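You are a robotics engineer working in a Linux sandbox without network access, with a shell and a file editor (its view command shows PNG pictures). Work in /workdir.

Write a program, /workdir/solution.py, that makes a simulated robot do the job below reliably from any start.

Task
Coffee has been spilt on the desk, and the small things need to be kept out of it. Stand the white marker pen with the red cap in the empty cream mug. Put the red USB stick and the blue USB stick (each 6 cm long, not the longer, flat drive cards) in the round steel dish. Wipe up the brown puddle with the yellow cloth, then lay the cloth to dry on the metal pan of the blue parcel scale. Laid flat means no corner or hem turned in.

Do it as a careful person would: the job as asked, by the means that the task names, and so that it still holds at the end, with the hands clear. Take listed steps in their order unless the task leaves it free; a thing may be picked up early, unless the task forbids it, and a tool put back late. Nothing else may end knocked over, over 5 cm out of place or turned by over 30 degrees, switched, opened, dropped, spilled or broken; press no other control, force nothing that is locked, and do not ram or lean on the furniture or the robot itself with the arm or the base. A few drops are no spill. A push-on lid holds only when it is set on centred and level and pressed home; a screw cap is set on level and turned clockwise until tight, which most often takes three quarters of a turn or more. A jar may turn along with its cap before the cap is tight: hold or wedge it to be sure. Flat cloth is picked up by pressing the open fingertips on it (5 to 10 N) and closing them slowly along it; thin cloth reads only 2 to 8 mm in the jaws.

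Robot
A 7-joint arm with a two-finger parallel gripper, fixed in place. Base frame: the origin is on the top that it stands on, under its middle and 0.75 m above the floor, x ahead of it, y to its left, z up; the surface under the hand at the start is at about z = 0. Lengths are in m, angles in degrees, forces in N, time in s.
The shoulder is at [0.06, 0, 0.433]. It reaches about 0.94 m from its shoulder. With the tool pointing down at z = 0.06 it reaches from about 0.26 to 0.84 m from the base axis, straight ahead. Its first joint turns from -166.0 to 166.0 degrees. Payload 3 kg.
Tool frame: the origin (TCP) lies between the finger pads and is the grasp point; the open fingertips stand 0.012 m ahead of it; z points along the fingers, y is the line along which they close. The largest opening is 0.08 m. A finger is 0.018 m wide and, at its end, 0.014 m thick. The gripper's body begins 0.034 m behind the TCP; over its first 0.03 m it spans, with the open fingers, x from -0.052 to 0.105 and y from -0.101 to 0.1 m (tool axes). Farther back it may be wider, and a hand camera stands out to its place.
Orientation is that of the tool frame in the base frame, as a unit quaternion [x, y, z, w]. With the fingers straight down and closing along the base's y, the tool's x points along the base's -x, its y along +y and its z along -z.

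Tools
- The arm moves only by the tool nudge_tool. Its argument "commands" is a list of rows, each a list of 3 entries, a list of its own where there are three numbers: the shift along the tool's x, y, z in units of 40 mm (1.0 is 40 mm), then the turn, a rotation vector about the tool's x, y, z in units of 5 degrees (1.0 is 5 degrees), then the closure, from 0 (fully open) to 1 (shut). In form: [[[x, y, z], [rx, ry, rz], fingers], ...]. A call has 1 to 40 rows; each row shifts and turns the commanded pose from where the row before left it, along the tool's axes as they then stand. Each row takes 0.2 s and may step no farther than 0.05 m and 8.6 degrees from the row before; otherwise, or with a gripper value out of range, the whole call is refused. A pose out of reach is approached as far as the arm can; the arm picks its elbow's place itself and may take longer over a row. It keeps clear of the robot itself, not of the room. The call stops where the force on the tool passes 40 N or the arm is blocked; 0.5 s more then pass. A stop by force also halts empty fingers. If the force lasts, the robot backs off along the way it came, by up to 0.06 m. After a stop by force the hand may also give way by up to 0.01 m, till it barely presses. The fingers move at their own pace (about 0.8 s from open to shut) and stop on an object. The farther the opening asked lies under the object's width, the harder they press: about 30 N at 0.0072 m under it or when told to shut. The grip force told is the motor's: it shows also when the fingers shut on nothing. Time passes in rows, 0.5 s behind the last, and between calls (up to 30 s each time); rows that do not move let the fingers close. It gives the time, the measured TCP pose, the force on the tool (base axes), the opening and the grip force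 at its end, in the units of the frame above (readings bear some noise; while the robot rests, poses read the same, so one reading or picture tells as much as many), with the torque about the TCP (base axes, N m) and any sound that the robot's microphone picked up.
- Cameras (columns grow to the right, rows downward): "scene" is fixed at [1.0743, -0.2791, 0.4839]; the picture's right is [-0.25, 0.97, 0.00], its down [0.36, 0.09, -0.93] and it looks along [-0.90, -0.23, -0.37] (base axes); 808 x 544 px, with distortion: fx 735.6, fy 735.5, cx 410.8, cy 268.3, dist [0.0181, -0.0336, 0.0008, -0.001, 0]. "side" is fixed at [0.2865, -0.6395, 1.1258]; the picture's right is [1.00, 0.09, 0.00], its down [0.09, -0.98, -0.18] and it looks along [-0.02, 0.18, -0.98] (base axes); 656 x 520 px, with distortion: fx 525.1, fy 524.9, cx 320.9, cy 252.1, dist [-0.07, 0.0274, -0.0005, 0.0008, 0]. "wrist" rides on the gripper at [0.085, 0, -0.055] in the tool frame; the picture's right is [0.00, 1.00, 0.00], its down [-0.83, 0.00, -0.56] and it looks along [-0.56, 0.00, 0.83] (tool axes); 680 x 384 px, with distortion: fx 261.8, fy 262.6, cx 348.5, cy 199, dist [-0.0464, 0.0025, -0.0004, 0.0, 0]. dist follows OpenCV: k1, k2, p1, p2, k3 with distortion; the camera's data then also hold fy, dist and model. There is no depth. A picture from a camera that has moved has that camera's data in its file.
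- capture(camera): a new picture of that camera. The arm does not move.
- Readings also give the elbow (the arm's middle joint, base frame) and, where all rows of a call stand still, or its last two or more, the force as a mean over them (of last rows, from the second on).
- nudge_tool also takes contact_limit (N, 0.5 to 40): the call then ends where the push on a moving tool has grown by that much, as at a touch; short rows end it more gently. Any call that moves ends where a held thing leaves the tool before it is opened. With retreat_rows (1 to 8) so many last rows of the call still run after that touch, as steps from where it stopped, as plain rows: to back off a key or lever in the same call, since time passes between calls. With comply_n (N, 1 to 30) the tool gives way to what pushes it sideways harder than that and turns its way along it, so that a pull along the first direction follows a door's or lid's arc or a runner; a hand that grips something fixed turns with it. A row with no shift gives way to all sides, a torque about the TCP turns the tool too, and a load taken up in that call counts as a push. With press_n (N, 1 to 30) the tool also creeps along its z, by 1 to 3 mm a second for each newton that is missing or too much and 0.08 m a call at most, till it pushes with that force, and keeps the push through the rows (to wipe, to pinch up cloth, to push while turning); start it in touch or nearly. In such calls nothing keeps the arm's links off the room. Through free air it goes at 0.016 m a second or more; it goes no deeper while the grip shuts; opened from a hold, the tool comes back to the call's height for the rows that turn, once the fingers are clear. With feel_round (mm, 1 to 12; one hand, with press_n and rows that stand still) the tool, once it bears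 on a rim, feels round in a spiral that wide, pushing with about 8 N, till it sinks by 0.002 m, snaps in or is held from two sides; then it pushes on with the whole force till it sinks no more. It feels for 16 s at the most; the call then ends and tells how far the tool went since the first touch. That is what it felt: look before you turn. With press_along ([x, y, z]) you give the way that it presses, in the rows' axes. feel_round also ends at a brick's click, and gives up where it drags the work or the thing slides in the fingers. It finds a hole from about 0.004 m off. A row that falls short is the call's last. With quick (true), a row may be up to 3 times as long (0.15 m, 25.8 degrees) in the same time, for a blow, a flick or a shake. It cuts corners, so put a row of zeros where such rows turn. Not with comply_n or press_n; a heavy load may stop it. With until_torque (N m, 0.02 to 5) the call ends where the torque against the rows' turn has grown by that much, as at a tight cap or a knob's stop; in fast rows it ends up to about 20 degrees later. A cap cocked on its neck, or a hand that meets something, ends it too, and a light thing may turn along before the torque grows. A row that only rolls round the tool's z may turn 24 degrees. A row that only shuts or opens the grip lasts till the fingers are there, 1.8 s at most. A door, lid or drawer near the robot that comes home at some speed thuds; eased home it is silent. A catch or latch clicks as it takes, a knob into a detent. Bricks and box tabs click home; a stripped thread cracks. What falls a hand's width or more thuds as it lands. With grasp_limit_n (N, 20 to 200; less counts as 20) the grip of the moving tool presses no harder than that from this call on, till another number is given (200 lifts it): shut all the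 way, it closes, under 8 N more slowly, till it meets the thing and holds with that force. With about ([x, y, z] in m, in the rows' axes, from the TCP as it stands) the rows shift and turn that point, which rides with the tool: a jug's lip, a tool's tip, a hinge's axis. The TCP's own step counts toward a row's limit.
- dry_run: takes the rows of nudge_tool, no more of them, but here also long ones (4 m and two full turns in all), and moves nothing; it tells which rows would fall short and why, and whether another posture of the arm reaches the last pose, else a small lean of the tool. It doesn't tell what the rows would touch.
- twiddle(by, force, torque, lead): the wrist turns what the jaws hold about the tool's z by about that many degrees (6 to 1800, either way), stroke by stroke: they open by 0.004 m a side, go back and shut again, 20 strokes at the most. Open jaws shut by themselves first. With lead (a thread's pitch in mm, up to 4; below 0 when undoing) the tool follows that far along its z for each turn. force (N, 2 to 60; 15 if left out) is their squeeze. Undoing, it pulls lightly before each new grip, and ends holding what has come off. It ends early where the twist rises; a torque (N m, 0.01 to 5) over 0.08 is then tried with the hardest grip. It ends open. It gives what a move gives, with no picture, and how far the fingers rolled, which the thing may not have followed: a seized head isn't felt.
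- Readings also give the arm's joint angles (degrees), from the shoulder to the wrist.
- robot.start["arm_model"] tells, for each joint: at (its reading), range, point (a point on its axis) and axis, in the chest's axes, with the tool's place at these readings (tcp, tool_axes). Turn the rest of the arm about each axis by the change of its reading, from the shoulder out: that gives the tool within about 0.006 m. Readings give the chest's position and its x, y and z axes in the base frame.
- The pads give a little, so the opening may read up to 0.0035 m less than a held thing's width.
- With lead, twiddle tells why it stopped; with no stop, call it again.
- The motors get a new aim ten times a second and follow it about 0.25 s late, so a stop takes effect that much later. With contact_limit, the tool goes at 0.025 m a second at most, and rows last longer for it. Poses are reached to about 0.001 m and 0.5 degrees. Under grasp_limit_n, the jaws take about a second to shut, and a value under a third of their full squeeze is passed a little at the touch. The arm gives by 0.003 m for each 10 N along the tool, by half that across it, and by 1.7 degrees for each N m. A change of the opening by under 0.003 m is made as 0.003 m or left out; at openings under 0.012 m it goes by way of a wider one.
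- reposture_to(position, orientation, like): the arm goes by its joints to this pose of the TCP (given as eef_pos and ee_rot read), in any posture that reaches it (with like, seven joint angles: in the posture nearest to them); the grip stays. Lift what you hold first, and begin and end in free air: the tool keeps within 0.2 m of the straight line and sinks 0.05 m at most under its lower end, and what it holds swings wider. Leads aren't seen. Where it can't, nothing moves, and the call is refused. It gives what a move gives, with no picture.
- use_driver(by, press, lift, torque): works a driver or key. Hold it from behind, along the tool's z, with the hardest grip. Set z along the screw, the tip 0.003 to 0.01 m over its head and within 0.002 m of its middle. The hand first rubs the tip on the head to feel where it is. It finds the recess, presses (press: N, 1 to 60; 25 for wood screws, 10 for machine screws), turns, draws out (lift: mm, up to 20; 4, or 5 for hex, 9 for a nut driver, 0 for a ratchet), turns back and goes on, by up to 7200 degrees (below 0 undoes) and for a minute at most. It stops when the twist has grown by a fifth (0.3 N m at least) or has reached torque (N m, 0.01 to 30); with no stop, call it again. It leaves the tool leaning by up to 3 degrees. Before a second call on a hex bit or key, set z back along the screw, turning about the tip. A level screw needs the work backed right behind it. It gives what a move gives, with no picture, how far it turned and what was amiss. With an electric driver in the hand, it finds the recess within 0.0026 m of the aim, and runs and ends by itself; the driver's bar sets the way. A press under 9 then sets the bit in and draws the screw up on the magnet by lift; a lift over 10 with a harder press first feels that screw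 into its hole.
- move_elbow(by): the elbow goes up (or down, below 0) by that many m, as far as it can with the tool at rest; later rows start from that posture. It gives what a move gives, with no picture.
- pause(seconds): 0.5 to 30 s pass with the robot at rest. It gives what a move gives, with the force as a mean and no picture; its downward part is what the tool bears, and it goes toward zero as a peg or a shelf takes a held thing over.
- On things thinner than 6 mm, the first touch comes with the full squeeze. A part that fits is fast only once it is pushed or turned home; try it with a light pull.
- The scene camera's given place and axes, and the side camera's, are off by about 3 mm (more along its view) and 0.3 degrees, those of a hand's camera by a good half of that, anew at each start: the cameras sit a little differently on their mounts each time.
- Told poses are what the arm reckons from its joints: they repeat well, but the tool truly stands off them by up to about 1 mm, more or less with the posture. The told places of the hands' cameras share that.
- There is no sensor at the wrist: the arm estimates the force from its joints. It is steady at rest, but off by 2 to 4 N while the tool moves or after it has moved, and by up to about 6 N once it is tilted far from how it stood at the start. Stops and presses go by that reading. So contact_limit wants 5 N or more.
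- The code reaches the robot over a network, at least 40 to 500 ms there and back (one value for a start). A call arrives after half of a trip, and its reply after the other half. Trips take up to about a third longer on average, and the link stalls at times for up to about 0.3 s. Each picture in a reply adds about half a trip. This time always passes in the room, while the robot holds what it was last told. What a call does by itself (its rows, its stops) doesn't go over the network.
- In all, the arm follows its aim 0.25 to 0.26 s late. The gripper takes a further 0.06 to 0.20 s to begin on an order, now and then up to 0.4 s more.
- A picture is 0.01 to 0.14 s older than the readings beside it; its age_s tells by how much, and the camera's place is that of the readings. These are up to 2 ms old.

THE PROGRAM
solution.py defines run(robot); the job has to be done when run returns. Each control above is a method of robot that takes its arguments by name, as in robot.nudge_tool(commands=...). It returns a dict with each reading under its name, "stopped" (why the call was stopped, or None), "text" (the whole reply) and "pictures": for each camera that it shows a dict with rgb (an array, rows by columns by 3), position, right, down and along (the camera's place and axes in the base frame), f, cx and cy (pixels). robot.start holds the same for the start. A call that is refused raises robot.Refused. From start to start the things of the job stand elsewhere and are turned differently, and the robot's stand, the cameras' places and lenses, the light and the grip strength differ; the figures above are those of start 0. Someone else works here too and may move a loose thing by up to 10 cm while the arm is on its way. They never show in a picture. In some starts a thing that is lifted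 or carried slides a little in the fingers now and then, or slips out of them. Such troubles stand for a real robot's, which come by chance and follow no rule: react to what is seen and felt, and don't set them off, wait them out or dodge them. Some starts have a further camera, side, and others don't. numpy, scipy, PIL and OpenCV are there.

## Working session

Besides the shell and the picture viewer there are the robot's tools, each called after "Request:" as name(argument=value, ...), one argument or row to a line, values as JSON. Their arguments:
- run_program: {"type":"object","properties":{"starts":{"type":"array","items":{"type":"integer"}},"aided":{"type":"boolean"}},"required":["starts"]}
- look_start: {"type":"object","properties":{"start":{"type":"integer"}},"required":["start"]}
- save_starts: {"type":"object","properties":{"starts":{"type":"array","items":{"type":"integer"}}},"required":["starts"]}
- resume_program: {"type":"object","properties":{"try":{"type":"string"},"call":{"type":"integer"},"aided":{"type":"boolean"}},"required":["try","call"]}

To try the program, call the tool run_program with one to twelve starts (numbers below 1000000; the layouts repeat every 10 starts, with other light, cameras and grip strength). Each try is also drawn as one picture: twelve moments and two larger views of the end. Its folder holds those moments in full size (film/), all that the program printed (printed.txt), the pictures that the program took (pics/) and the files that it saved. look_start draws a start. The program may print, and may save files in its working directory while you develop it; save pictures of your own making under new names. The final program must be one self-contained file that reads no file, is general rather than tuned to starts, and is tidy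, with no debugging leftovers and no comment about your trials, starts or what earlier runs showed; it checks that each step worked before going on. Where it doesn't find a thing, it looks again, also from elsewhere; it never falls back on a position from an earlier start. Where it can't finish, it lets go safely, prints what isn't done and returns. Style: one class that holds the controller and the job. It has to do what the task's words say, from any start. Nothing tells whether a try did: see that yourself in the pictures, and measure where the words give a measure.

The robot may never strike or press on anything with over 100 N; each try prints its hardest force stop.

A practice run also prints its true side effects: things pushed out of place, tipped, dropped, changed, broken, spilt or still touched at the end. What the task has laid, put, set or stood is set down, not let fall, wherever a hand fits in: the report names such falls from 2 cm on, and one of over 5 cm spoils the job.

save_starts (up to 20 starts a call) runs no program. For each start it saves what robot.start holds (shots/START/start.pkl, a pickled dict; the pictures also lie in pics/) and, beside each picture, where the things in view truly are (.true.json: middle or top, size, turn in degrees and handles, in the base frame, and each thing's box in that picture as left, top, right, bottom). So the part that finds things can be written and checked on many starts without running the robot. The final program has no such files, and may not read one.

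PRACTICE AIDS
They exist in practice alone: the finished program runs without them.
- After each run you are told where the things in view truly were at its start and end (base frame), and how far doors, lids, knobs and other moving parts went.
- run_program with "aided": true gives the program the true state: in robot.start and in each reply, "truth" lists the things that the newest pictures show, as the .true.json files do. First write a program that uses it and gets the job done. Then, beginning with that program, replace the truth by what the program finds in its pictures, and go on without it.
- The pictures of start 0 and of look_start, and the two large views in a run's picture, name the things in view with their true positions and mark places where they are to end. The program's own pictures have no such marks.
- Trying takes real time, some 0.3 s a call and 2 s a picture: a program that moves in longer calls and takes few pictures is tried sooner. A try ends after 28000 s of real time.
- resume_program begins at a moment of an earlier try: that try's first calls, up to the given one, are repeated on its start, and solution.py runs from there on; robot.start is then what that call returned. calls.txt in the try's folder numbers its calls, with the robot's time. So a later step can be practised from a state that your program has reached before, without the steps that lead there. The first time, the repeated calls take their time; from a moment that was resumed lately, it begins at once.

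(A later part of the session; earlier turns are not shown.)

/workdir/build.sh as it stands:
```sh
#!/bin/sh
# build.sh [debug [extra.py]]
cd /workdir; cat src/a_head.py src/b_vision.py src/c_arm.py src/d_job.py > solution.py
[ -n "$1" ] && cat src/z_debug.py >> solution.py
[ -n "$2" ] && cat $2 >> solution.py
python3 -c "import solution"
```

```bash
cd /workdir && cat src/d_job.py
```

```text
# ---------------------------------------------------------------------------------- the job

STICKS = {"red stick": is_red, "blue stick": is_blue}

# Views of the desk: distance from the shoulder, bearing from the cloth's and heading from that
# bearing (both counted towards the back of the desk), height and pitch.
STATIONS = ((0.36, 0, 0, 0.25, 25), (0.58, 2, 0, 0.24, 15), (0.58, 27, 0, 0.22, 15),
            (0.55, 27, 38, 0.24, -12), (0.38, 32, 15, 0.25, 15))
MORE_STATIONS = ((0.32, 55, 0, 0.25, 25), (0.32, -25, 0, 0.25, 28), (0.5, -14, 40, 0.24, 15),
                 (0.66, 14, 50, 0.2, 10))

SHELF = Record(depth=0.25, underside=0.56)        # head room to leave along a wall
WALL_GAP = 0.02                                   # from the desk's edge to a wall behind it
OVER_ALL = 0.18                                   # a TCP this high clears all that is on the desk
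TOUCH = 6.0                                       # N
PINCH_INSET, PINCH_GAP = 0.025, 0.028


class DeskTidier:
    """Drives the arm and does the job. A step that goes wrong raises RuntimeError."""

    def __init__(self, robot):
        self.robot = robot
        self.readings = robot.start
        self.arm = arm_model(robot.start)
        self.gap = FULL_GAP          # the opening asked of the fingers
        self.held = None             # what is in the fingers
        self.things = {}             # where each thing was last seen
        self.mount = None            # one hand picture with the tool's pose, to place the fingers
        self.gains = {}              # white balance of each camera
        self.overview = []           # pictures of the whole desk
        self.middle = None           # of the part of the desk that the job is on
        self.back = None             # +1 if the back of the desk lies anticlockwise, else -1
        self.edges, self.walls = [], []
        self.raised = np.zeros((0, 3))
        self.obstacles = None
        self.map_obstacles()

    # ------------------------------------------------------------------------------ moving

    @property
    def pose(self):
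        return (np.array(self.readings["eef_pos"]),
                Rotation.from_quat(self.readings["ee_rot"]).as_matrix())

    def rows(self, poses, stride, turn):
        """The rows that take the tool through these poses."""
        rows, last = [], self.pose
        for pose in along(self.arm, [last, *poses], stride, turn):
            twist = Rotation.from_matrix(last[1].T @ pose[1]).as_rotvec(degrees=True)
            rows.append([(last[1].T @ (pose[0] - last[0]) / 0.04).tolist(), (twist / 5).tolist(),
                         1 - self.gap / FULL_GAP])
            last = pose
        return rows

    def send(self, rows, **options):
        """Run rows; tell whether they ended at the touch that contact_limit asks for."""
        for first in range(0, len(rows), 40):
            self.readings = self.robot.nudge_tool(commands=rows[first:first + 40], **options)
            stop = self.readings["stopped"]
            if stop and "as much as was asked" in stop:
                return True
            if stop and "left the tool" in stop:
                self.lose()
            if stop:
                raise RuntimeError(stop)
        return False

    def move(self, *poses, stride=0.04, turn=8.0, **options):
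        return self.send(self.rows(poses, stride, turn), **options)

    def travel(self, goal, stride=0.04):
        """Go to a pose over whatever stands in between."""
        self.move(*self.route(self.pose, goal, self.body()), stride=stride)
        if np.linalg.norm(self.pose[0] - goal[0]) > 0.003:
            self.move(goal)
        askew = Rotation.from_matrix(self.pose[1].T @ goal[1]).magnitude()
        if np.linalg.norm(self.pose[0] - goal[0]) > 0.008 or askew > np.radians(4):
            raise RuntimeError("the arm fell short of its goal")

    def lower(self, goal, expected=0.0):
        """Feel the way to a pose and tell how far short of it a touch stopped the tool.

        The force reading is rough, so a touch earlier than expected has to be felt twice.
        """
        short = np.inf
        for _ in range(6):
            if not self.move(goal, stride=0.004, contact_limit=TOUCH):
                return 0.0
            before, short = short, self.pose[0][2] - goal[0][2]
            if short < expected + 0.002 or before - short < 0.003:
                break
        return short

    def set_gap(self, gap, rows=1, **options):
        openings = np.linspace(min(self.readings["finger_gap"], FULL_GAP), gap, rows + 1)[1:]
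        self.gap = gap
        self.send([[[0, 0, 0], [0, 0, 0], float(np.clip(1 - opening / FULL_GAP, 0, 1))]
                   for opening in openings], **options)

    def rise(self, z=OVER_ALL):
        position, rotation = self.pose
        if position[2] < z - 0.005:
            self.move((at_height(position, z), rotation), stride=0.03)

    # ------------------------------------------------------------------------------ holding

    def take(self, name, width, balls):
        """Note what the shut fingers hold, if their opening fits its width."""
        if not width[0] < self.readings["finger_gap"] < width[1]:
            raise RuntimeError(f"the fingers did not get the {name}")
        self.held = Record(name=name, width=width, balls=balls, origin=self.pose)

    def check_hold(self):
        if self.readings["finger_gap"] < self.held.width[0]:
            self.lose()

    def lose(self):
        name = self.held.name if self.held else "thing"
        if self.held:
            self.things[name] = Record(centre=at_height(self.pose[0], 0.0))
        self.held = None
        raise RuntimeError(f"the {name} slipped out of the fingers")

    def release(self, by=0.014):
        self.held = None
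        self.set_gap(min(self.readings["finger_gap"] + by, FULL_GAP), rows=3)

    def let_go(self):
        """Put back whatever is held, and lift the open hand clear."""
        if self.held:
            origin = self.held.origin
            self.rise(0.24)
            if self.held.name == "cloth":
                self.drape(origin, self.held.side)
            else:
                self.travel(shifted(origin, 0.04 * UP))
                self.lower(origin, expected=0.02)
        if self.gap < PINCH_GAP:
            self.release(PINCH_GAP)
        self.rise()

    # ------------------------------------------------------------------------------ planning

    def map_obstacles(self):
        """Gather all that the arm has to keep clear of."""
        raised = self.raised.copy()
        if len(raised):
            raised = raised[cKDTree(raised).query_ball_point(raised, 0.02, return_length=True) > 40]
        raised = raised[(raised[:, 0] > STAND.front + 0.015) | (abs(raised[:, 1]) > STAND.side + 0.015)]
        tall = raised[:, 2] > 0.06
        parts = [slab((0, 0), 0, (STAND.back, STAND.front), (-STAND.side, STAND.side), STAND.top)]
        for name, thing in self.things.items():
            near = np.linalg.norm(raised[:, :2] - thing.centre[:2], axis=1)
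            if name == "mug":
                parts.append(ring(thing.centre, MUG_RADIUS, MUG_RIM))
                tall &= near > 0.09
            elif name == "standing marker":
                parts.append(ring(thing.centre, 0.012, MUG_FLOOR + MARKER_LENGTH))
            elif name == "dish":
                parts.append(ring(thing.centre, DISH_RADIUS - 0.002, DISH_RIM))
                raised[near < DISH_RADIUS + 0.012, 2] = 0.0
            elif name == "pan":
                half = np.array(PAN_SIZE) / 2
                parts.append(slab(thing.centre, thing.yaw, (-half[0], half[0] + PANEL_DEPTH),
                                  (-half[1], half[1]), PAN_TOP))
        # The tops of tall things are often thin, dark or out of view.
        raised[tall & (raised[:, 2] > 0), 2] = 0.135
        self.obstacles = cKDTree(columns_under(np.vstack([raised, *parts])))

    def body(self, gap=None, load=None):
        """Balls for the hand and its load, as they are now unless given."""
        if gap is None:
            gap, load = self.readings["finger_gap"], self.held.balls if self.held else None
        return hand_balls(gap) if load is None else np.vstack([hand_balls(gap), load])

    def clearances(self, balls):
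        """How far each ball is from the nearest obstacle, wall or shelf."""
        room = self.obstacles.query(balls[:, :3], distance_upper_bound=0.15)[0]
        for wall in self.walls:
            ahead = wall.offset + WALL_GAP - balls[:, :3] @ wall.normal
            shelf = np.hypot(np.maximum(ahead - SHELF.depth, 0),
                             np.maximum(SHELF.underside - balls[:, 2], 0))
            room = np.minimum(room, np.minimum(ahead, shelf))
        return room - balls[:, 3]

    def crowding(self, balls):
        """A cost that is 0 with 3 cm to spare all round, 9 at a graze and steep beyond."""
        lack = np.maximum(0.03 - self.clearances(balls).min(), 0) / 0.01
        return lack ** 2 + 10 * max(lack - 3, 0)

    def route(self, start, goal, body):
        """The lowest way from one pose to another that keeps the hand and its load clear."""
        def crowding(way):
            poses = along(self.arm, [start, *way], 0.02, 10)
            return self.crowding(np.vstack([placed(body, pose) for pose in poses]))

        ends = max(self.crowding(placed(body, pose)) for pose in (start, goal))
        low = min(start[0][2], goal[0][2])
        tried = []
        for z in [low, *np.arange(low + 0.03, 0.28, 0.03)]:
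            way = [(at_height(p, z), r) for p, r in (start, goal) if p[2] < z - 0.004] + [goal]
            tried.append((crowding(way), way))
            if tried[-1][0] <= ends + 0.5:
                break
        return min(tried, key=lambda entry: entry[0])[1]

    def strain(self, state, poses):
        """The cost of taking the arm through poses, and its posture then; None if it cannot."""
        states = [state]
        for pose in along(self.arm, [state.pose, *poses], 0.07, 16):
            states.append(follow(self.arm, states[-1], pose))
            if states[-1] is None:
                return np.inf, None
        joints = np.array([each.joints for each in states])
        margin = abs(joints[1:, :, None] - self.arm.limits).min()
        stretch = max(48 - joints[1:, 3].min(), 0)
        return (self.crowding(np.vstack([arm_balls(each) for each in states[1:]]))
                + abs(np.diff(joints, axis=0)).sum() / 400 + max(12 - margin, 0) / 3
                + stretch / 4), states[-1]

    def choose(self, plans):
        """The best plan that the arm can carry out.

        A plan has a cost of its own, the poses to go through, and those among them (tight, each
        with the balls that are then at the tool) at which the hand has to fit in.
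        """
        for plan in plans:
            plan.cost += sum(self.crowding(placed(body, pose)) for pose, body in plan.tight)
        start = posture(self.arm, np.array(self.readings["joint angles"]))
        waiting, ready, refused = sorted(plans, key=lambda plan: -plan.cost), [], 0
        while (waiting or ready) and refused < 15:
            if waiting and (not ready or waiting[-1].cost + 0.5 < ready[-1].cost):
                plan = waiting.pop()
                plan.cost += self.strain(start, plan.poses)[0]
                if np.isfinite(plan.cost):
                    ready = sorted([*ready, plan], key=lambda each: -each.cost)
                continue
            plan = ready.pop()
            if self.in_reach(plan.poses):
                return plan
            refused += 1
        raise RuntimeError("the arm cannot get there")

    def in_reach(self, poses):
        rows = self.rows(poses, 0.3, 25)
        if len(rows) > 40:
            rows = self.rows(poses, 0.6, 60)
        try:
            return "fall short" not in self.robot.dry_run(commands=rows)["text"]
        except self.robot.Refused:
            return False

    # ------------------------------------------------------------------------------ looking

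    def develop(self, camera, picture):
        """Add the white-balanced image and the mask of usable pixels to a picture."""
        picture = dict(picture)
        if camera not in self.gains:
            self.gains[camera] = grey_gains([picture])
        picture["image"] = picture["rgb"] * self.gains[camera]
        picture["clear"] = np.ones(picture["rgb"].shape[:2], bool)
        if camera == "wrist":
            self.mount = self.mount or (picture, *self.pose)
            picture["clear"] = ~finger_mask(*self.mount, self.readings["finger_gap"])
        return picture

    def snap(self, camera="wrist"):
        return self.develop(camera, self.robot.capture(camera=camera)["pictures"][camera])

    def stereo(self, pose, base):
        """Three pictures, from a pose and from beside and behind it; what stands up is mapped."""
        toward = bearing(self.arm, pose[0])
        pictures = []
        for shift in (-base * unit(toward), 0 * UP, base * unit(toward - 90 * (self.back or 1))):
            self.move(*self.route(self.pose, shifted(pose, shift), self.body()))
            pictures.append(self.snap())
        pictures[:2] = pictures[1::-1]
        self.raised = np.vstack([self.raised, raised_points(pictures)])
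        self.map_obstacles()
        return pictures

    def survey(self, stations=STATIONS):
        """Look the desk over, and note its edges and the large things on it."""
        self.set_gap(FULL_GAP)
        fixed = []
        if self.middle is None:
            fixed = [self.snap("scene")]
            cloth = find_cloth(fixed, square(self.arm.shoulder, 0.85, 0.004))
            self.toward = bearing(self.arm, cloth.centre if cloth else self.pose[0])
            self.middle = self.arm.shoulder + 0.4 * unit(self.toward)
        grid = square(self.middle, 0.7, 0.0025)
        self.overview = []
        for reach, swing, turn, z, pitch in stations:
            toward = self.toward + swing * (self.back or 0)
            pose = (at_height(self.arm.shoulder, z) + reach * unit(toward),
                    hand(toward + turn * (self.back or 0), pitch))
            self.overview += self.stereo(pose, 0.05)[1:]
            if self.back is None:
                self.find_back(self.overview + fixed)
        if fixed:
            self.find_walls(self.overview, fixed[0])
        for name, find in (("mug", find_mug), ("dish", find_dish), ("pan", find_pan)):
            thing = find(self.overview, grid)
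            if thing:
                self.note(name, thing)

    def find_back(self, pictures):
        """See to which side of the first view the greater part of the desk lies."""
        grid = square(self.middle, 0.6, 0.005)
        beige, count = colour_share(pictures, is_beige, grid, 0.0)
        desk = np.where(count > 0, 0.5 - beige, 0.0)
        self.back = max((-1, 1), key=lambda side: sample(desk, grid, slab(
            self.middle, self.toward, (-0.1, 0.25), (0.1 * side, 0.45 * side), 0.0)).sum())
< truncated lines 316-427 >
...lf.move(plan.near, stride=0.02)
        correction = self.still_there(name)
        self.move(shifted(plan.grasp, correction + 0.024 * UP), stride=0.01)
        if self.lower(shifted(plan.grasp, correction)) > 0.004:
            raise RuntimeError(f"the hand met something on its way to the {name}")
        self.set_gap(0.0)
        self.take(name, plan.width, plan.load)
        self.move(plan.near, plan.above, stride=0.02)
        self.check_hold()

    def grasp_plan(self, point, lift, yaw, pitch, gap, **details):
        """A grasp with the fingertips just above the surface and their pads about a point."""
        rotation = hand(yaw, pitch)
        cos, sin, _ = unit(abs(pitch))
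        z = lift + 0.0015 + FINGERTIP * cos + 0.009 * sin
        grasp = (point - rotation[:, 2] * (z - point[2]) / cos, rotation)
        near = shifted(grasp, 0.045 * UP)
        above = shifted(near, -0.03 * rotation[:, 2])
        body = hand_balls(gap)
        return Record(grasp=grasp, near=near, above=above, gap=gap, pitch=pitch,
                      poses=[above, grasp, above], tight=[(grasp, body)], **details)

    # ------------------------------------------------------------------------------ the marker

    def marker_grasps(self, marker):
        """Slanted grasps near either end, from which the marker can be swung upright."""
        for end, cost in ((0, 0.0), (180, 0.5)):
            outward = unit(marker.yaw + end)
            point = marker.centre - (MARKER_LENGTH / 2 - 0.024) * outward
            for yaw, pitch, extra in ((180, 32, 0.0), (180, 20, 1.5), (0, -14, 3.0)):
                plan = self.grasp_plan(point, marker.lift, marker.yaw + end + yaw, pitch, 0.042,
                                       cost=cost + extra, width=(0.012, 0.026))
                position, rotation = plan.grasp
                plan.axis = rotation.T @ outward
                plan.tip = rotation.T @ (marker.centre + MARKER_LENGTH / 2 * outward - position)
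                plan.load = np.array([np.r_[plan.tip - back * plan.axis, MARKER_RADIUS]
                                      for back in np.linspace(0.009, 0.126, 9)])
                yield plan

    def marker_stands(self, tip, axis):
        """Ways to stand the marker, given its free tip and its axis in the tool's frame."""
        mug = self.things["mug"]
        upright = -np.degrees(np.arctan2(axis[0], axis[2]))
        for lean in (8, 15):
            for yaw in range(0, 360, 20):
                rotation = hand(yaw, upright - lean * np.sign(upright))
                down = rotation @ axis
                halfway = at_height(mug.centre, (MUG_RIM + MUG_FLOOR) / 2)
                foot, mouth = (halfway + down * (z - halfway[2]) / down[2]
                               for z in (MUG_FLOOR, MUG_RIM + 0.025))
                stand = (foot - rotation @ tip, rotation)
                over = (at_height(mug.centre, mouth[2]) - rotation @ tip, rotation)
                away = shifted(stand, 0.02 * UP - 0.06 * rotation[:, 2])
                yield Record(cost=lean / 10, stand=stand, over=over, away=away,
                             poses=[over, stand, away], tight=[(stand, hand_balls(0.04)[4:])])

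    def stand_marker(self):
        self.locate("mug")
        marker = self.locate("marker")
        plans = [Record(cost=grasp.cost + stand.cost, poses=grasp.poses + stand.poses,
                        tight=grasp.tight + stand.tight, grasp=grasp, stand=stand)
                 for grasp in self.marker_grasps(marker)
                 for stand in self.marker_stands(grasp.tip, grasp.axis)]
        plan = self.choose(plans)
        self.pick("marker", plan.grasp)
        self.snap()
        stand = plan.stand
        self.travel(stand.over, stride=0.03)
        self.check_hold()
        self.snap()
        self.snap("scene")
        if self.lower(shifted(stand.stand, -0.008 * UP), expected=0.016) > 0.035:
            raise RuntimeError("the marker did not go into the mug")
        self.snap()
        self.snap("scene")
        self.move(shifted(self.pose, 0.002 * UP))
        self.release(0.022)
        self.move(stand.away, stride=0.012)
        self.rise(0.2)
        if not self.marker_in_mug():
            raise RuntimeError("the marker is not in the mug")

    def marker_in_mug(self):
        mug = self.things["mug"]
        pictures = self.look_at(mug.centre, 0.2)
        top = common_patch(pictures, is_red, mug.centre, 0.08, np.arange(0.1, 0.15, 0.008))
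        if top:
            self.note("standing marker", top)
        return top is not None

    # ------------------------------------------------------------------------------ the sticks

    def stick_grasps(self, stick):
        """Grasps across the stick; askew or end to end where the hand has no room for those."""
        for skew, gap, cost in ((0, 0.036, 0), (-18, 0.042, 2), (18, 0.042, 2), (-34, 0.05, 6),
                                (34, 0.05, 6), (90, FULL_GAP, 14)):
            for pitch in (0, -12, 12, 24):
                for yaw in (stick.yaw + skew, stick.yaw + skew + 180):
                    plan = self.grasp_plan(stick.centre, stick.lift, yaw, pitch, gap,
                                           cost=cost + (pitch / 12) ** 2,
                                           width=(0.04, 0.064) if skew == 90 else (0.012, 0.026))
                    lengthwise = plan.grasp[1].T @ unit(yaw - 90 * (skew == 90))
                    plan.load = np.array([np.r_[out * lengthwise + 0.008 * UP, 0.009]
                                          for out in (-0.026, 0, 0.026)])
                    yield plan

    def stick_rests(self, grasp):
        """Ways to lay the held stick on the floor of the dish, beside one that is there."""
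        dish = self.things["dish"]
        others = [thing.points for name, thing in self.things.items() if name.startswith("stowed")]
        body = self.body(self.readings["finger_gap"] + 0.012, grasp.load)
        for yaw in range(0, 360, 20):
            for pitch in {0, grasp.pitch / 2}:
                for side in range(0, 360, 45):
                    rest = (at_height(dish.centre, 0.019) + 0.022 * unit(yaw + side), hand(yaw, pitch))
                    cost = abs(grasp.pitch - pitch) / 12 + abs(unit(side)[0])
                    if others:
                        low = placed(np.vstack([body[[0, 2]], grasp.load]), rest)
                        room = cKDTree(np.vstack(others)).query(low[:, :2])[0].min() - 0.009
                        cost += max(0.006 - room, 0) / 0.001
                    over = shifted(rest, 0.055 * UP)
                    yield Record(cost=cost, rest=rest, over=over, poses=[over, rest],
                                 tight=[(shifted(rest, 0.012 * UP), body)])

    def stow_stick(self, name):
        self.locate("dish")
        grasp = self.choose(list(self.stick_grasps(self.locate(name))))
        self.pick(name, grasp)
        self.snap()
        plan = self.choose(list(self.stick_rests(grasp)))
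        self.travel(plan.over, stride=0.03)
        self.check_hold()
        self.snap()
        if self.lower(shifted(plan.rest, -0.008 * UP), expected=0.012) > 0.026:
            raise RuntimeError(f"the {name} did not get down into the dish")
        self.move(shifted(self.pose, 0.002 * UP))
        self.release(0.012)
        self.move(plan.over, stride=0.02)
        if not self.stick_in_dish(name):
            raise RuntimeError(f"the {name} is not in the dish")

    def stick_in_dish(self, name):
        dish = self.things["dish"]
        pictures = self.look_at(dish.centre)
        patch = common_patch(pictures, STICKS[name], dish.centre, 0.064, [0.01])
        if patch is None or patch.area < 400e-6:
            return False
        self.note("stowed " + name, patch)
        return True

    # ------------------------------------------------------------------------------ the cloth
    # It is held by the middle of one hem. side is +1 if the rest of it then trails along the
    # tool's y axis, and -1 if it trails the other way.

    def pinch_cloth(self):
        cloth = self.locate("cloth")
        plans = []
        for corner, hem in zip(cloth.corners, cloth.hems):
            middle = corner + hem / 2
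            lead = heading(hem) + 90
            lead += 180 * (unit(lead) @ (middle - cloth.centre) < 0)
            beside = cloth.points[abs((cloth.points - middle[:2]) @ unit(lead + 90)[:2]) < 0.01]
            middle += unit(lead) * ((beside - middle[:2]) @ unit(lead)[:2]).max()
            for side in (-1, 1):
                pinch = (middle - PINCH_INSET * unit(lead) + FINGERTIP * UP, hand(lead + 90 * side))
                above = shifted(pinch, 0.06 * UP)
                plans.append(Record(cost=0.0, pinch=pinch, above=above, side=side, lead=lead,
                                    poses=[above, pinch], tight=[(pinch, hand_balls(PINCH_GAP))]))
        plan = self.choose(plans)
        self.gap = PINCH_GAP
        self.travel(plan.above)
        self.snap()
        self.move(shifted(plan.pinch, 0.012 * UP), stride=0.02)
        self.lower(shifted(plan.pinch, -0.01 * UP), expected=0.014)
        self.set_gap(PINCH_GAP, rows=2, press_n=7)
        self.set_gap(0.0, rows=8, press_n=7)
        self.take("cloth", (0.001, 0.02), np.array([(x, 0, z, 0.025) for x in (-0.05, 0, 0.05)
                                                    for z in (0.05, 0.09, 0.13)]))
        self.held.side = plan.side
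        trail = -unit(plan.lead)
        self.move(shifted(plan.pinch, 0.04 * trail + 0.09 * UP),
                  shifted(plan.pinch, 0.07 * trail + 0.17 * UP), stride=0.025)
        self.check_hold()
        self.snap()

    def drape_poses(self, end, side, run=0.165):
        """From hanging free to lying stretched out, with the fingers at the pose end."""
        trail = unit(heading(side * end[1][:, 1]))
        return [shifted(end, back * run * trail + up * UP) for back, up in
                ((1.0, 0.15), (0.88, 0.106), (0.44, 0.066), (0.03, 0.044), (0.0, 0.03), (0.0, 0.006))]

    def drape(self, end, side, run=0.165):
        first, *rest = self.drape_poses(end, side, run)
        self.travel(first, stride=0.025)
        self.check_hold()
        self.snap()
        self.move(*rest, stride=0.015)
        self.check_hold()
        self.snap()

    def find_puddle(self):
        stains = find_stains(self.overview, square(self.middle, 0.6, 0.002), 200e-6)
        for stain in stains[:3]:
            pictures = self.look_at(stain.centre, slant=22)
            close = find_stains(pictures, square(stain.centre, 0.1, 0.001), 200e-6)
            if close:
                return close[0]
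        raise RuntimeError("the puddle is nowhere to be seen")

    def strokes(self, stain):
        """Ways to wipe to and fro over a stain."""
        side = self.held.side
        for lead in range(0, 360, 15):
            ahead, across = unit(lead), unit(lead + 90)
            spots = stain.points - stain.centre[:2]
            length, width = spots @ ahead[:2], spots @ across[:2]
            lanes = np.linspace(0.55 * width.min(), 0.55 * width.max(), 3)
            ends = (length.min() - 0.015, length.max() + 0.005)
            centre = at_height(stain.centre, FINGERTIP + CLOTH_THICK)
            swept = slab(centre, lead, (ends[0] - 0.15, ends[1] + 0.03), (-0.09, 0.09), 0.005)[::3]
            overhang = sum((swept @ edge.normal > edge.offset).mean() for edge in self.edges)
            snag = (self.obstacles.query(swept)[0] < 0.012).mean()
            for pitch in (0, -10, 10):
                rotation = hand(lead + 90 * side, pitch)
                start = (centre + (ends[0] - 0.025) * ahead + lanes[0] * across, rotation)
                path = [(centre + out * ahead + lane * across, rotation)
                        for number, lane in enumerate(lanes) for out in ends[::(-1) ** number]]
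                yield Record(cost=20 * overhang + 100 * snag + abs(pitch) / 8, start=start, path=path,
                             poses=[self.drape_poses(start, side, 0.11)[0], start, *path],
                             tight=[(pose, hand_balls(0.004)) for pose in (start, path[1], path[-1])])

    def wipe_puddle(self):
        puddle = self.things["puddle"] = self.find_puddle()
        self.locate("pan")
        self.pinch_cloth()
        plan = self.choose(list(self.strokes(puddle)))
        self.drape(plan.start, self.held.side, 0.11)
        self.lower(shifted(plan.start, -0.006 * UP), expected=0.012)
        level = (self.pose[0][2] - plan.start[0][2]) * UP
        self.move(*[shifted(pose, level) for pose in plan.path], stride=0.011, press_n=6)
        self.snap()
        self.snap("scene")
        trail = self.held.side * self.pose[1][:, 1]
        self.move(shifted(self.pose, 0.03 * trail + 0.09 * UP),
                  shifted(self.pose, 0.05 * trail + 0.185 * UP), stride=0.025)
        self.check_hold()
        self.snap()
        self.snap("scene")

    def lay_cloth(self):
        pan, side = self.things["pan"], self.held.side
        plans = []
        for turn in (180, 90, -90, 0):
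            lead = pan.yaw + turn
            for pitch in (0, -10, 10):
                end = (pan.centre + 0.042 * unit(lead) + (FINGERTIP + CLOTH_THICK) * UP,
                       hand(lead + 90 * side, pitch))
                poses = self.drape_poses(end, side)
                plans.append(Record(cost=3.0 * (turn != 180) + abs(pitch) / 5, end=end, poses=poses,
                                    tight=[(pose, hand_balls(PINCH_GAP)[4:]) for pose in poses[2::3]]))
        plan = self.choose(plans)
        self.drape(plan.end, side)
        self.release(PINCH_GAP)
        self.move(shifted(self.pose, 0.06 * UP), stride=0.015)
        self.look_at(pan.centre)

    # ------------------------------------------------------------------------------ the whole

    def attempt(self, step, *arguments, tries=4):
        for _ in range(tries):
            try:
                step(*arguments)
                return True
            except (RuntimeError, self.robot.Refused) as trouble:
                print(f"Trouble: {trouble}.")
                try:
                    self.let_go()
                except (RuntimeError, self.robot.Refused) as more:
                    print(f"Trouble: {more}.")
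        return False

    def run(self):
        steps = [("look the desk over", self.survey),
                 ("stand the marker in the mug", self.stand_marker),
                 ("put the red USB stick in the dish", self.stow_stick, "red stick"),
                 ("put the blue USB stick in the dish", self.stow_stick, "blue stick"),
                 ("wipe up the puddle", self.wipe_puddle),
                 ("lay the cloth flat on the scale", self.lay_cloth)]
        undone = [text for text, *step in steps if not self.attempt(*step)]
        print("Not done: " + "; ".join(undone) + "." if undone else "The job is done.")


def run(robot):
    DeskTidier(robot).run()
```

```bash
cd /workdir && ls runs shots && cat sheet.py geo.py data.py
```

```text
runs:
002_start8
003_start18
003_start8
004_start0
004_start10
004_start5
004_start7
004_start8
004_start9
005_start0
005_start1
005_start10
005_start11
005_start18
005_start2
005_start3
005_start4
005_start5
005_start6
005_start7
005_start9

shots:
0
1
10
11
12
13
14
15
16
17
18
19
2
3
4
5
6
7
8
9
import sys,glob,cv2,numpy as np
# sheet.py run cam cols [x0 y0 x1 y1 scale] [first last]
run,cam,cols=sys.argv[1],sys.argv[2],int(sys.argv[3]); a=[float(v) for v in sys.argv[4:]]
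ims=[]
for r in run.split(','):
  for f in sorted(glob.glob(f'runs/{r}*/pics/*_{cam}.png')):
    n=int(f.split('/')[-1].split('_')[0])
    if n==0 and len(a)<6: continue
    if len(a)>5 and not a[5]<=n<=a[6]: continue
    im=cv2.imread(f)
    if a: im=cv2.resize(im[int(a[1]):int(a[3]),int(a[0]):int(a[2])],None,fx=a[4],fy=a[4],interpolation=cv2.INTER_AREA if a[4]<1 else cv2.INTER_CUBIC)
    cv2.putText(im,f'{r}:{n}',(3,12),0,0.45,(0,255,0)); ims.append(im)
while len(ims)%cols: ims.append(ims[0]*0)
cv2.imwrite('v/a.png',np.vstack([np.hstack(ims[i:i+cols]) for i in range(0,len(ims),cols)]))
import numpy as np,cv2,json,pickle
def loadpic(path):
    p=json.load(open(path.replace('.png','.json'))); p['rgb']=cv2.imread(path)[:,:,::-1].copy(); return p
def project(p,X):
    X=np.asarray(X,float); d=X-np.array(p['position']); z=d@np.array(p['along']); z=np.where(z>1e-3,z,np.nan); x=d@np.array(p['right'])/z; y=d@np.array(p['down'])/z
    k1,k2,p1,p2,k3=p['dist']; r=x*x+y*y; r=np.where(r<4,r,np.nan); g=1+k1*r+k2*r*r+k3*r**3
    return np.stack([p['f']*(x*g+2*p1*x*y+p2*(r+2*x*x))+p['cx'],p['fy']*(y*g+p1*(r+2*y*y)+2*p2*x*y)+p['cy']],-1)
def ortho(p,x0,x1,y0,y1,z=0,res=0.001):
    # picture: right=+x, up=+y
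    xs=np.arange(x0,x1,res); ys=np.arange(y1,y0,-res); X,Y=np.meshgrid(xs,ys)
    uv=np.nan_to_num(project(p,np.stack([X,Y,X*0+z],-1)),nan=-9).astype(np.float32)
    return cv2.remap(p['rgb'],uv[...,0],uv[...,1],cv2.INTER_LINEAR)
def grid(im,x0,x1,y0,y1,res=0.001,d=0.1):
    im=np.ascontiguousarray(im)
    for x in np.arange(np.ceil(x0/d)*d,x1,d):
        for y in np.arange(np.ceil(y0/d)*d,y1,d):
            u,v=int(round((x-x0)/res)),int(round((y1-y)/res)); cv2.drawMarker(im,(u,v),(0,255,0),cv2.MARKER_CROSS,6); cv2.putText(im,'%.1f,%.1f'%(x,y),(u+2,v-3),0,0.3,(0,255,0))
    return im
def save(n,im): cv2.imwrite(n,np.ascontiguousarray(im[:,:,::-1]) if im.ndim==3 else im)
import glob,numpy as np,cv2
from geo import *
from scipy.spatial.transform import Rotation as Rot
exec(open('exp/lay.py').read())
SS=[0,1,2,3,4,5,6,7,18,9,10,11]
def fr(s):
    pan,yaw=LAY[s%10]['pan']; W=Rot.from_euler('z',yaw-180,degrees=True).as_matrix(); return W,np.array([*pan[:2],0])-W@[0.66,-0.312,0]
def w(s,q): W,o=fr(s); return W@np.array(q,float)+o
import pickle
def pics(s):
    P=[loadpic(f) for f in sorted(glob.glob(f'runs/005_start{s}/pics/*_wrist.png'))[1:]]
    for p,r in zip(P,pickle.load(open(f'runs/005_start{s}/rec.pkl','rb'))[2:]): p['pose']=(np.array(r['eef_pos']),Rot.from_quat(r['ee_rot']).as_matrix(),0.08)
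    return P
IDX=dict(blue=13,red=15,dish=16,mug=17,marker=18,cloth=19,puddle=20,pan=21)
def crop(p,c,yaw,hx,hy,z,res):
    u=np.array([np.cos(np.radians(yaw)),np.sin(np.radians(yaw)),0]); v=np.array([-u[1],u[0],0])
    X,Y=np.meshgrid(np.arange(-hx,hx-1e-9,res),np.arange(-hy,hy-1e-9,res))
    P=np.array([c[0],c[1],z])+X[...,None]*u-Y[...,None]*v
    uv=np.nan_to_num(project(p,P),nan=-9).astype(np.float32)
    return cv2.remap(p['rgb'],uv[...,0],uv[...,1],cv2.INTER_LINEAR)
```

```bash
cd /workdir && sed -n 310,432p src/d_job.py; cat exp/lay.py | head -30; ./build.sh debug
```

```text
        """See to which side of the first view the greater part of the desk lies."""
        grid = square(self.middle, 0.6, 0.005)
        beige, count = colour_share(pictures, is_beige, grid, 0.0)
        desk = np.where(count > 0, 0.5 - beige, 0.0)
        self.back = max((-1, 1), key=lambda side: sample(desk, grid, slab(
            self.middle, self.toward, (-0.1, 0.25), (0.1 * side, 0.45 * side), 0.0)).sum())

    def find_walls(self, pictures, fixed):
        """Take there to be a wall behind the edge of the desk that lies opposite the robot."""
        self.edges = desk_edges([*pictures, fixed], square(self.middle, 0.8, 0.003))
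        rear = unit(self.toward + 90 * self.back)
        self.walls = [edge for edge in self.edges if edge.normal @ rear > 0.7]

    def note(self, name, thing):
        """Record where a thing is; if it has moved, forget what was mapped at its old place."""
        old = self.things.get(name)
        extent = {"mug": 0.085, "dish": 0.085, "pan": 0.15}.get(name)
        if old and extent and apart(old.centre, thing.centre) > 0.015:
            stale = np.linalg.norm(self.raised[:, :2] - old.centre[:2], axis=1) < extent
            self.raised = self.raised[~stale]
        self.things[name] = thing
        self.map_obstacles()

    def look_at(self, point, distance=0.25, slant=12):
        """Stereo pictures of a place, seen about that many degrees off the vertical."""
        plans = []
        for turn in (0, -35, 35, 70, -70, 120):
            for pitch, off in ((20, 4), (12, 12), (5, 22), (-5, 34)):
                yaw = bearing(self.arm, point) + turn
                rotation = hand(yaw, pitch)
                lens = rotation @ self.mount[2].T @ (self.mount[0]["position"] - self.mount[1])
                height = max(distance, OVER_ALL + lens[2] - point[2])
                eye = point + height * (UP - np.tan(np.radians(off)) * unit(yaw))
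                pose = (eye - lens, rotation)
                behind = shifted(pose, -0.04 * unit(bearing(self.arm, pose[0])))
                plans.append(Record(cost=abs(turn) / 50 + abs(off - slant) / 12,
                                    poses=[behind, pose], tight=[(pose, self.body())]))
        if not self.held:
            self.gap = FULL_GAP
        return self.stereo(self.choose(plans).poses[-1], 0.04)

    def sightings(self, name, picture, grid, lift=0.0):
        """The marker or a stick in one picture, taken to lie that far above the desk."""
        if name == "marker":
            return find_markers(picture, grid, lift + MARKER_RADIUS)
        return find_sticks(picture, STICKS[name], grid, lift + STICK_HEIGHT / 2)

    def measure(self, name, pictures, grid):
        """A thing as the pictures show it, or None."""
        finders = {"mug": find_mug, "dish": find_dish, "pan": find_pan, "cloth": find_cloth}
        if name in finders:
            return finders[name](pictures, grid)
        best = None
        for lift in (0.0, PANEL_TOP, PAN_TOP):
            seen = [self.sightings(name, picture, grid, lift) for picture in pictures]
            for one, other in combinations(seen, 2):
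                for a, b in ((a, b) for a in one for b in other if a.whole and b.whole):
                    slip = apart(a.centre, b.centre)
                    misfit = 3 * slip + (a.misfit + b.misfit) / 2 + 0.15 * lift
                    if slip < 0.004 and (best is None or misfit < best.misfit):
                        best = Record(centre=(a.centre + b.centre) / 2, yaw=a.yaw, lift=lift,
                                      misfit=misfit)
        return best if best and best.misfit < (0.03 if name == "marker" else 0.016) else None

    def guesses(self, name):
        """Places where the pictures of the whole desk suggest that a thing is."""
        grid = square(self.middle, 0.6, 0.002)
        if name != "marker" and name not in STICKS:
            found = [self.measure(name, self.overview, grid)]
        else:
            found = agree([thing for picture in self.overview
                           for thing in self.sightings(name, picture, grid)])
            if name == "marker":
                found += agree([cap for picture in self.overview
                                for cap in find_sticks(picture, is_red, grid)])
            # A patch of colour on a tall thing is not something that lies on the desk.
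            found.sort(key=lambda thing: self.obstacles.query(at_height(thing.centre, 0.12))[0] < 0.024)
        return [thing.centre for thing in found
                if thing and apart(thing.centre, self.arm.shoulder) < 0.9][:3]

    def places_to_look(self, name):
        if name in self.things:
            yield self.things[name].centre
        else:
            yield from self.guesses(name)
        for stations in (STATIONS, MORE_STATIONS):
            self.survey(stations)
            yield from self.guesses(name)

    def locate(self, name):
        """Find a thing and measure it from close by."""
        for place in self.places_to_look(name):
            for _ in range(3):
                pictures = self.look_at(place, 0.2 if name == "mug" else 0.25)
                thing = self.measure(name, pictures, square(place, 0.24, 0.0012))
                if thing is None:
                    break
                self.note(name, thing)
                if apart(thing.centre, place) < (0.015 if name == "mug" else 0.06):
                    return thing
                place = thing.centre
        raise RuntimeError(f"the {name} is nowhere to be seen")

    def still_there(self, name):
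        """Look once more from just above the marker or a stick; tell how far off it lies."""
        thing = self.things[name]
        seen = self.sightings(name, self.snap(), square(thing.centre, 0.1, 0.0007), thing.lift)
        for sighting in seen:
            if (apart(sighting.centre, thing.centre) < 0.008
                    and abs(wrap(sighting.yaw - thing.yaw, 180)) < 8):
                return at_height(sighting.centre - thing.centre, 0.0) * sighting.whole
        raise RuntimeError(f"the {name} is not where it was")

    def pick(self, name, plan):
        """Carry out a grasp and lift the thing a little."""
        self.gap = plan.gap
        self.travel(plan.above)
        self.move(plan.near, stride=0.02)
        correction = self.still_there(name)
        self.move(shifted(plan.grasp, correction + 0.024 * UP), stride=0.01)
        if self.lower(shifted(plan.grasp, correction)) > 0.004:
            raise RuntimeError(f"the hand met something on its way to the {name}")
        self.set_gap(0.0)
LAY={0: {'marker': ([0.156, -0.171, 0.009], -15.0), 'mug': ([0.262, -0.445, 0.007], -135.0), 'dish': ([0.156, -0.367, 0.014], -138.0), 'red': ([0.235, -0.576, 0.005], -125.0), 'blue': ([0.115, -0.699, 0.005], -168.0), 'cloth': ([0.456, -0.46, 0.003], [[0.57, -0.452, 0.003], [0.451, -0.35, 0.006], [0.346, -0.467, 0.003], [0.465, -0.569, 0.005]]), 'pan': ([0.317, -0.687, 0.032], 135.0)}, 1: {'marker': ([0.274, 0.112, 0.009], 3.0), 'mug': ([0.542, -0.151, 0.007], 165.0), 'dish': ([0.37, -0.21, 0.014], 180.0), 'red': ([0.499, -0.253, 0.005], 152.0), 'blue': ([0.552, -0.404, 0.005], 13.0), 'cloth': ([0.648, -0.004, 0.003], [[0.723, 0.083, 0.003], [0.566, 0.071, 0.006], [0.575, -0.086, 0.003], [0.732, -0.074, 0.005]]), 'pan': ([0.71, -0.262, 0.032], 180.0)}, 2: {'marker':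 ([0.25, 0.299, 0.009], -33.0), 'mug': ([0.41, 0.226, 0.007], -45.0), 'dish': ([0.375, 0.078, 0.014], -135.0), 'red': ([0.27, 0.157, 0.005], -156.0), 'blue': ([0.556, 0.009, 0.005], -2.0), 'cloth': ([0.425, 0.42, 0.003], [[0.417, 0.535, 0.003], [0.314, 0.415, 0.006], [0.431, 0.311, 0.003], [0.534, 0.43, 0.005]]), 'pan': ([0.652, 0.282, 0.032], -135.0)}, 3: {'marker': ([0.198, 0.267, 0.009], -111.0), 'mug': ([0.389, 0.211, 0.007], -146.0), 'dish': ([0.484, 0.091, 0.014], 45.0), 'red': ([0.595, 0.235, 0.005], 157.0), 'blue': ([0.657, 0.12, 0.005], -89.0), 'cloth': ([0.496, 0.42, 0.003], [[0.488, 0.535, 0.003], [0.385, 0.415, 0.006], [0.502, 0.311, 0.003], [0.605, 0.43, 0.005]]), 'pan': ([0.723, 0.281, 0.032], -135.0)}, 4: {'marker': ([0.264, 0.051, 0.009], 5.0), 'mug': ([0.48, 0.089, 0.007], 157.0), 'dish': ([0.37, -0.21, 0.014], 180.0), 'red': ([0.492, -0.216, 0.005], -140.0), 'blue': ([0.725, -0.416, 0.005], -104.0), 'cloth': ([0.648, -0.004, 0.003], [[0.723, 0.083, 0.003], [0.566, 0.071, 0.006], [0.575, -0.086, 0.003], [0.732, -0.074, 0.005]]), 'pan': ([0.71, -0.262, 0.032], 180.0)}, 5: {'marker': ([0.266, 0.177, 0.009], -171.0), 'mug': ([0.514, 0.121, 0.007], -45.0), 'dish': ([0.41, 0.043, 0.014], -135.0), 'red': ([0.366, 0.156, 0.005], -141.0), 'blue': ([0.724, -0.006, 0.005], -111.0), 'cloth': ([0.46, 0.385, 0.003], [[0.452, 0.499, 0.003], [0.35, 0.38, 0.006], [0.467, 0.276, 0.003], [0.569, 0.395, 0.005]]), 'pan': ([0.687, 0.246, 0.032], -135.0)}, 6: {'marker': ([0.209, 0.242, 0.009], 84.0), 'mug': ([0.41, 0.226, 0.007], -45.0), 'dish': ([0.375, 0.078, 0.014], -135.0), 'red': ([0.51, 0.131, 0.005], -87.0), 'blue': ([0.716, 0.067, 0.005], 4.0), 'cloth': ([0.425, 0.42, 0.003], [[0.417, 0.535, 0.003], [0.314, 0.415, 0.006], [0.431, 0.311, 0.003], [0.534, 0.43, 0.005]]),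 'pan': ([0.652, 0.282, 0.032], -135.0)}, 7: {'marker': ([0.309, 0.302, 0.009], 129.0), 'mug': ([0.467, 0.171, 0.007], -40.0), 'dish': ([0.332, 0.106, 0.014], 134.0), 'red': ([0.56, 0.075, 0.005], 28.0), 'blue': ([0.792, -0.032, 0.005], -98.0), 'cloth': ([0.46, 0.385, 0.003], [[0.452, 0.499, 0.003], [0.35, 0.38, 0.006], [0.467, 0.276, 0.003], [0.569, 0.395, 0.005]]), 'pan': ([0.687, 0.246, 0.032], -135.0)}, 8: {'marker': ([0.259, -0.093, 0.009], -93.0), 'mug': ([0.45, -0.18, 0.007], -90.0), 'dish': ([0.32, -0.26, 0.014], 180.0), 'red': ([0.513, -0.3, 0.005], 27.0), 'blue': ([0.559, -0.541, 0.005], 47.0), 'cloth': ([0.598, -0.054, 0.003], [[0.673, 0.033, 0.003], [0.516, 0.021, 0.006], [0.525, -0.136, 0.003], [0.682, -0.124, 0.005]]), 'pan': ([0.66, -0.312, 0.032], 180.0)}, 9: {'marker': ([0.344, -0.023, 0.009], 107.0), 'mug': ([0.514, -0.239, 0.007], -171.0), 'dish': ([0.32, -0.26, 0.014], 180.0), 'red': ([0.443, -0.386, 0.005], 46.0), 'blue': ([0.545, -0.577, 0.005], -69.0), 'cloth': ([0.598, -0.053, 0.003], [[0.673, 0.033, 0.003], [0.516, 0.021, 0.006], [0.525, -0.135, 0.003], [0.682, -0.124, 0.005]]), 'pan': ([0.66, -0.312, 0.032], 180.0)}}
```

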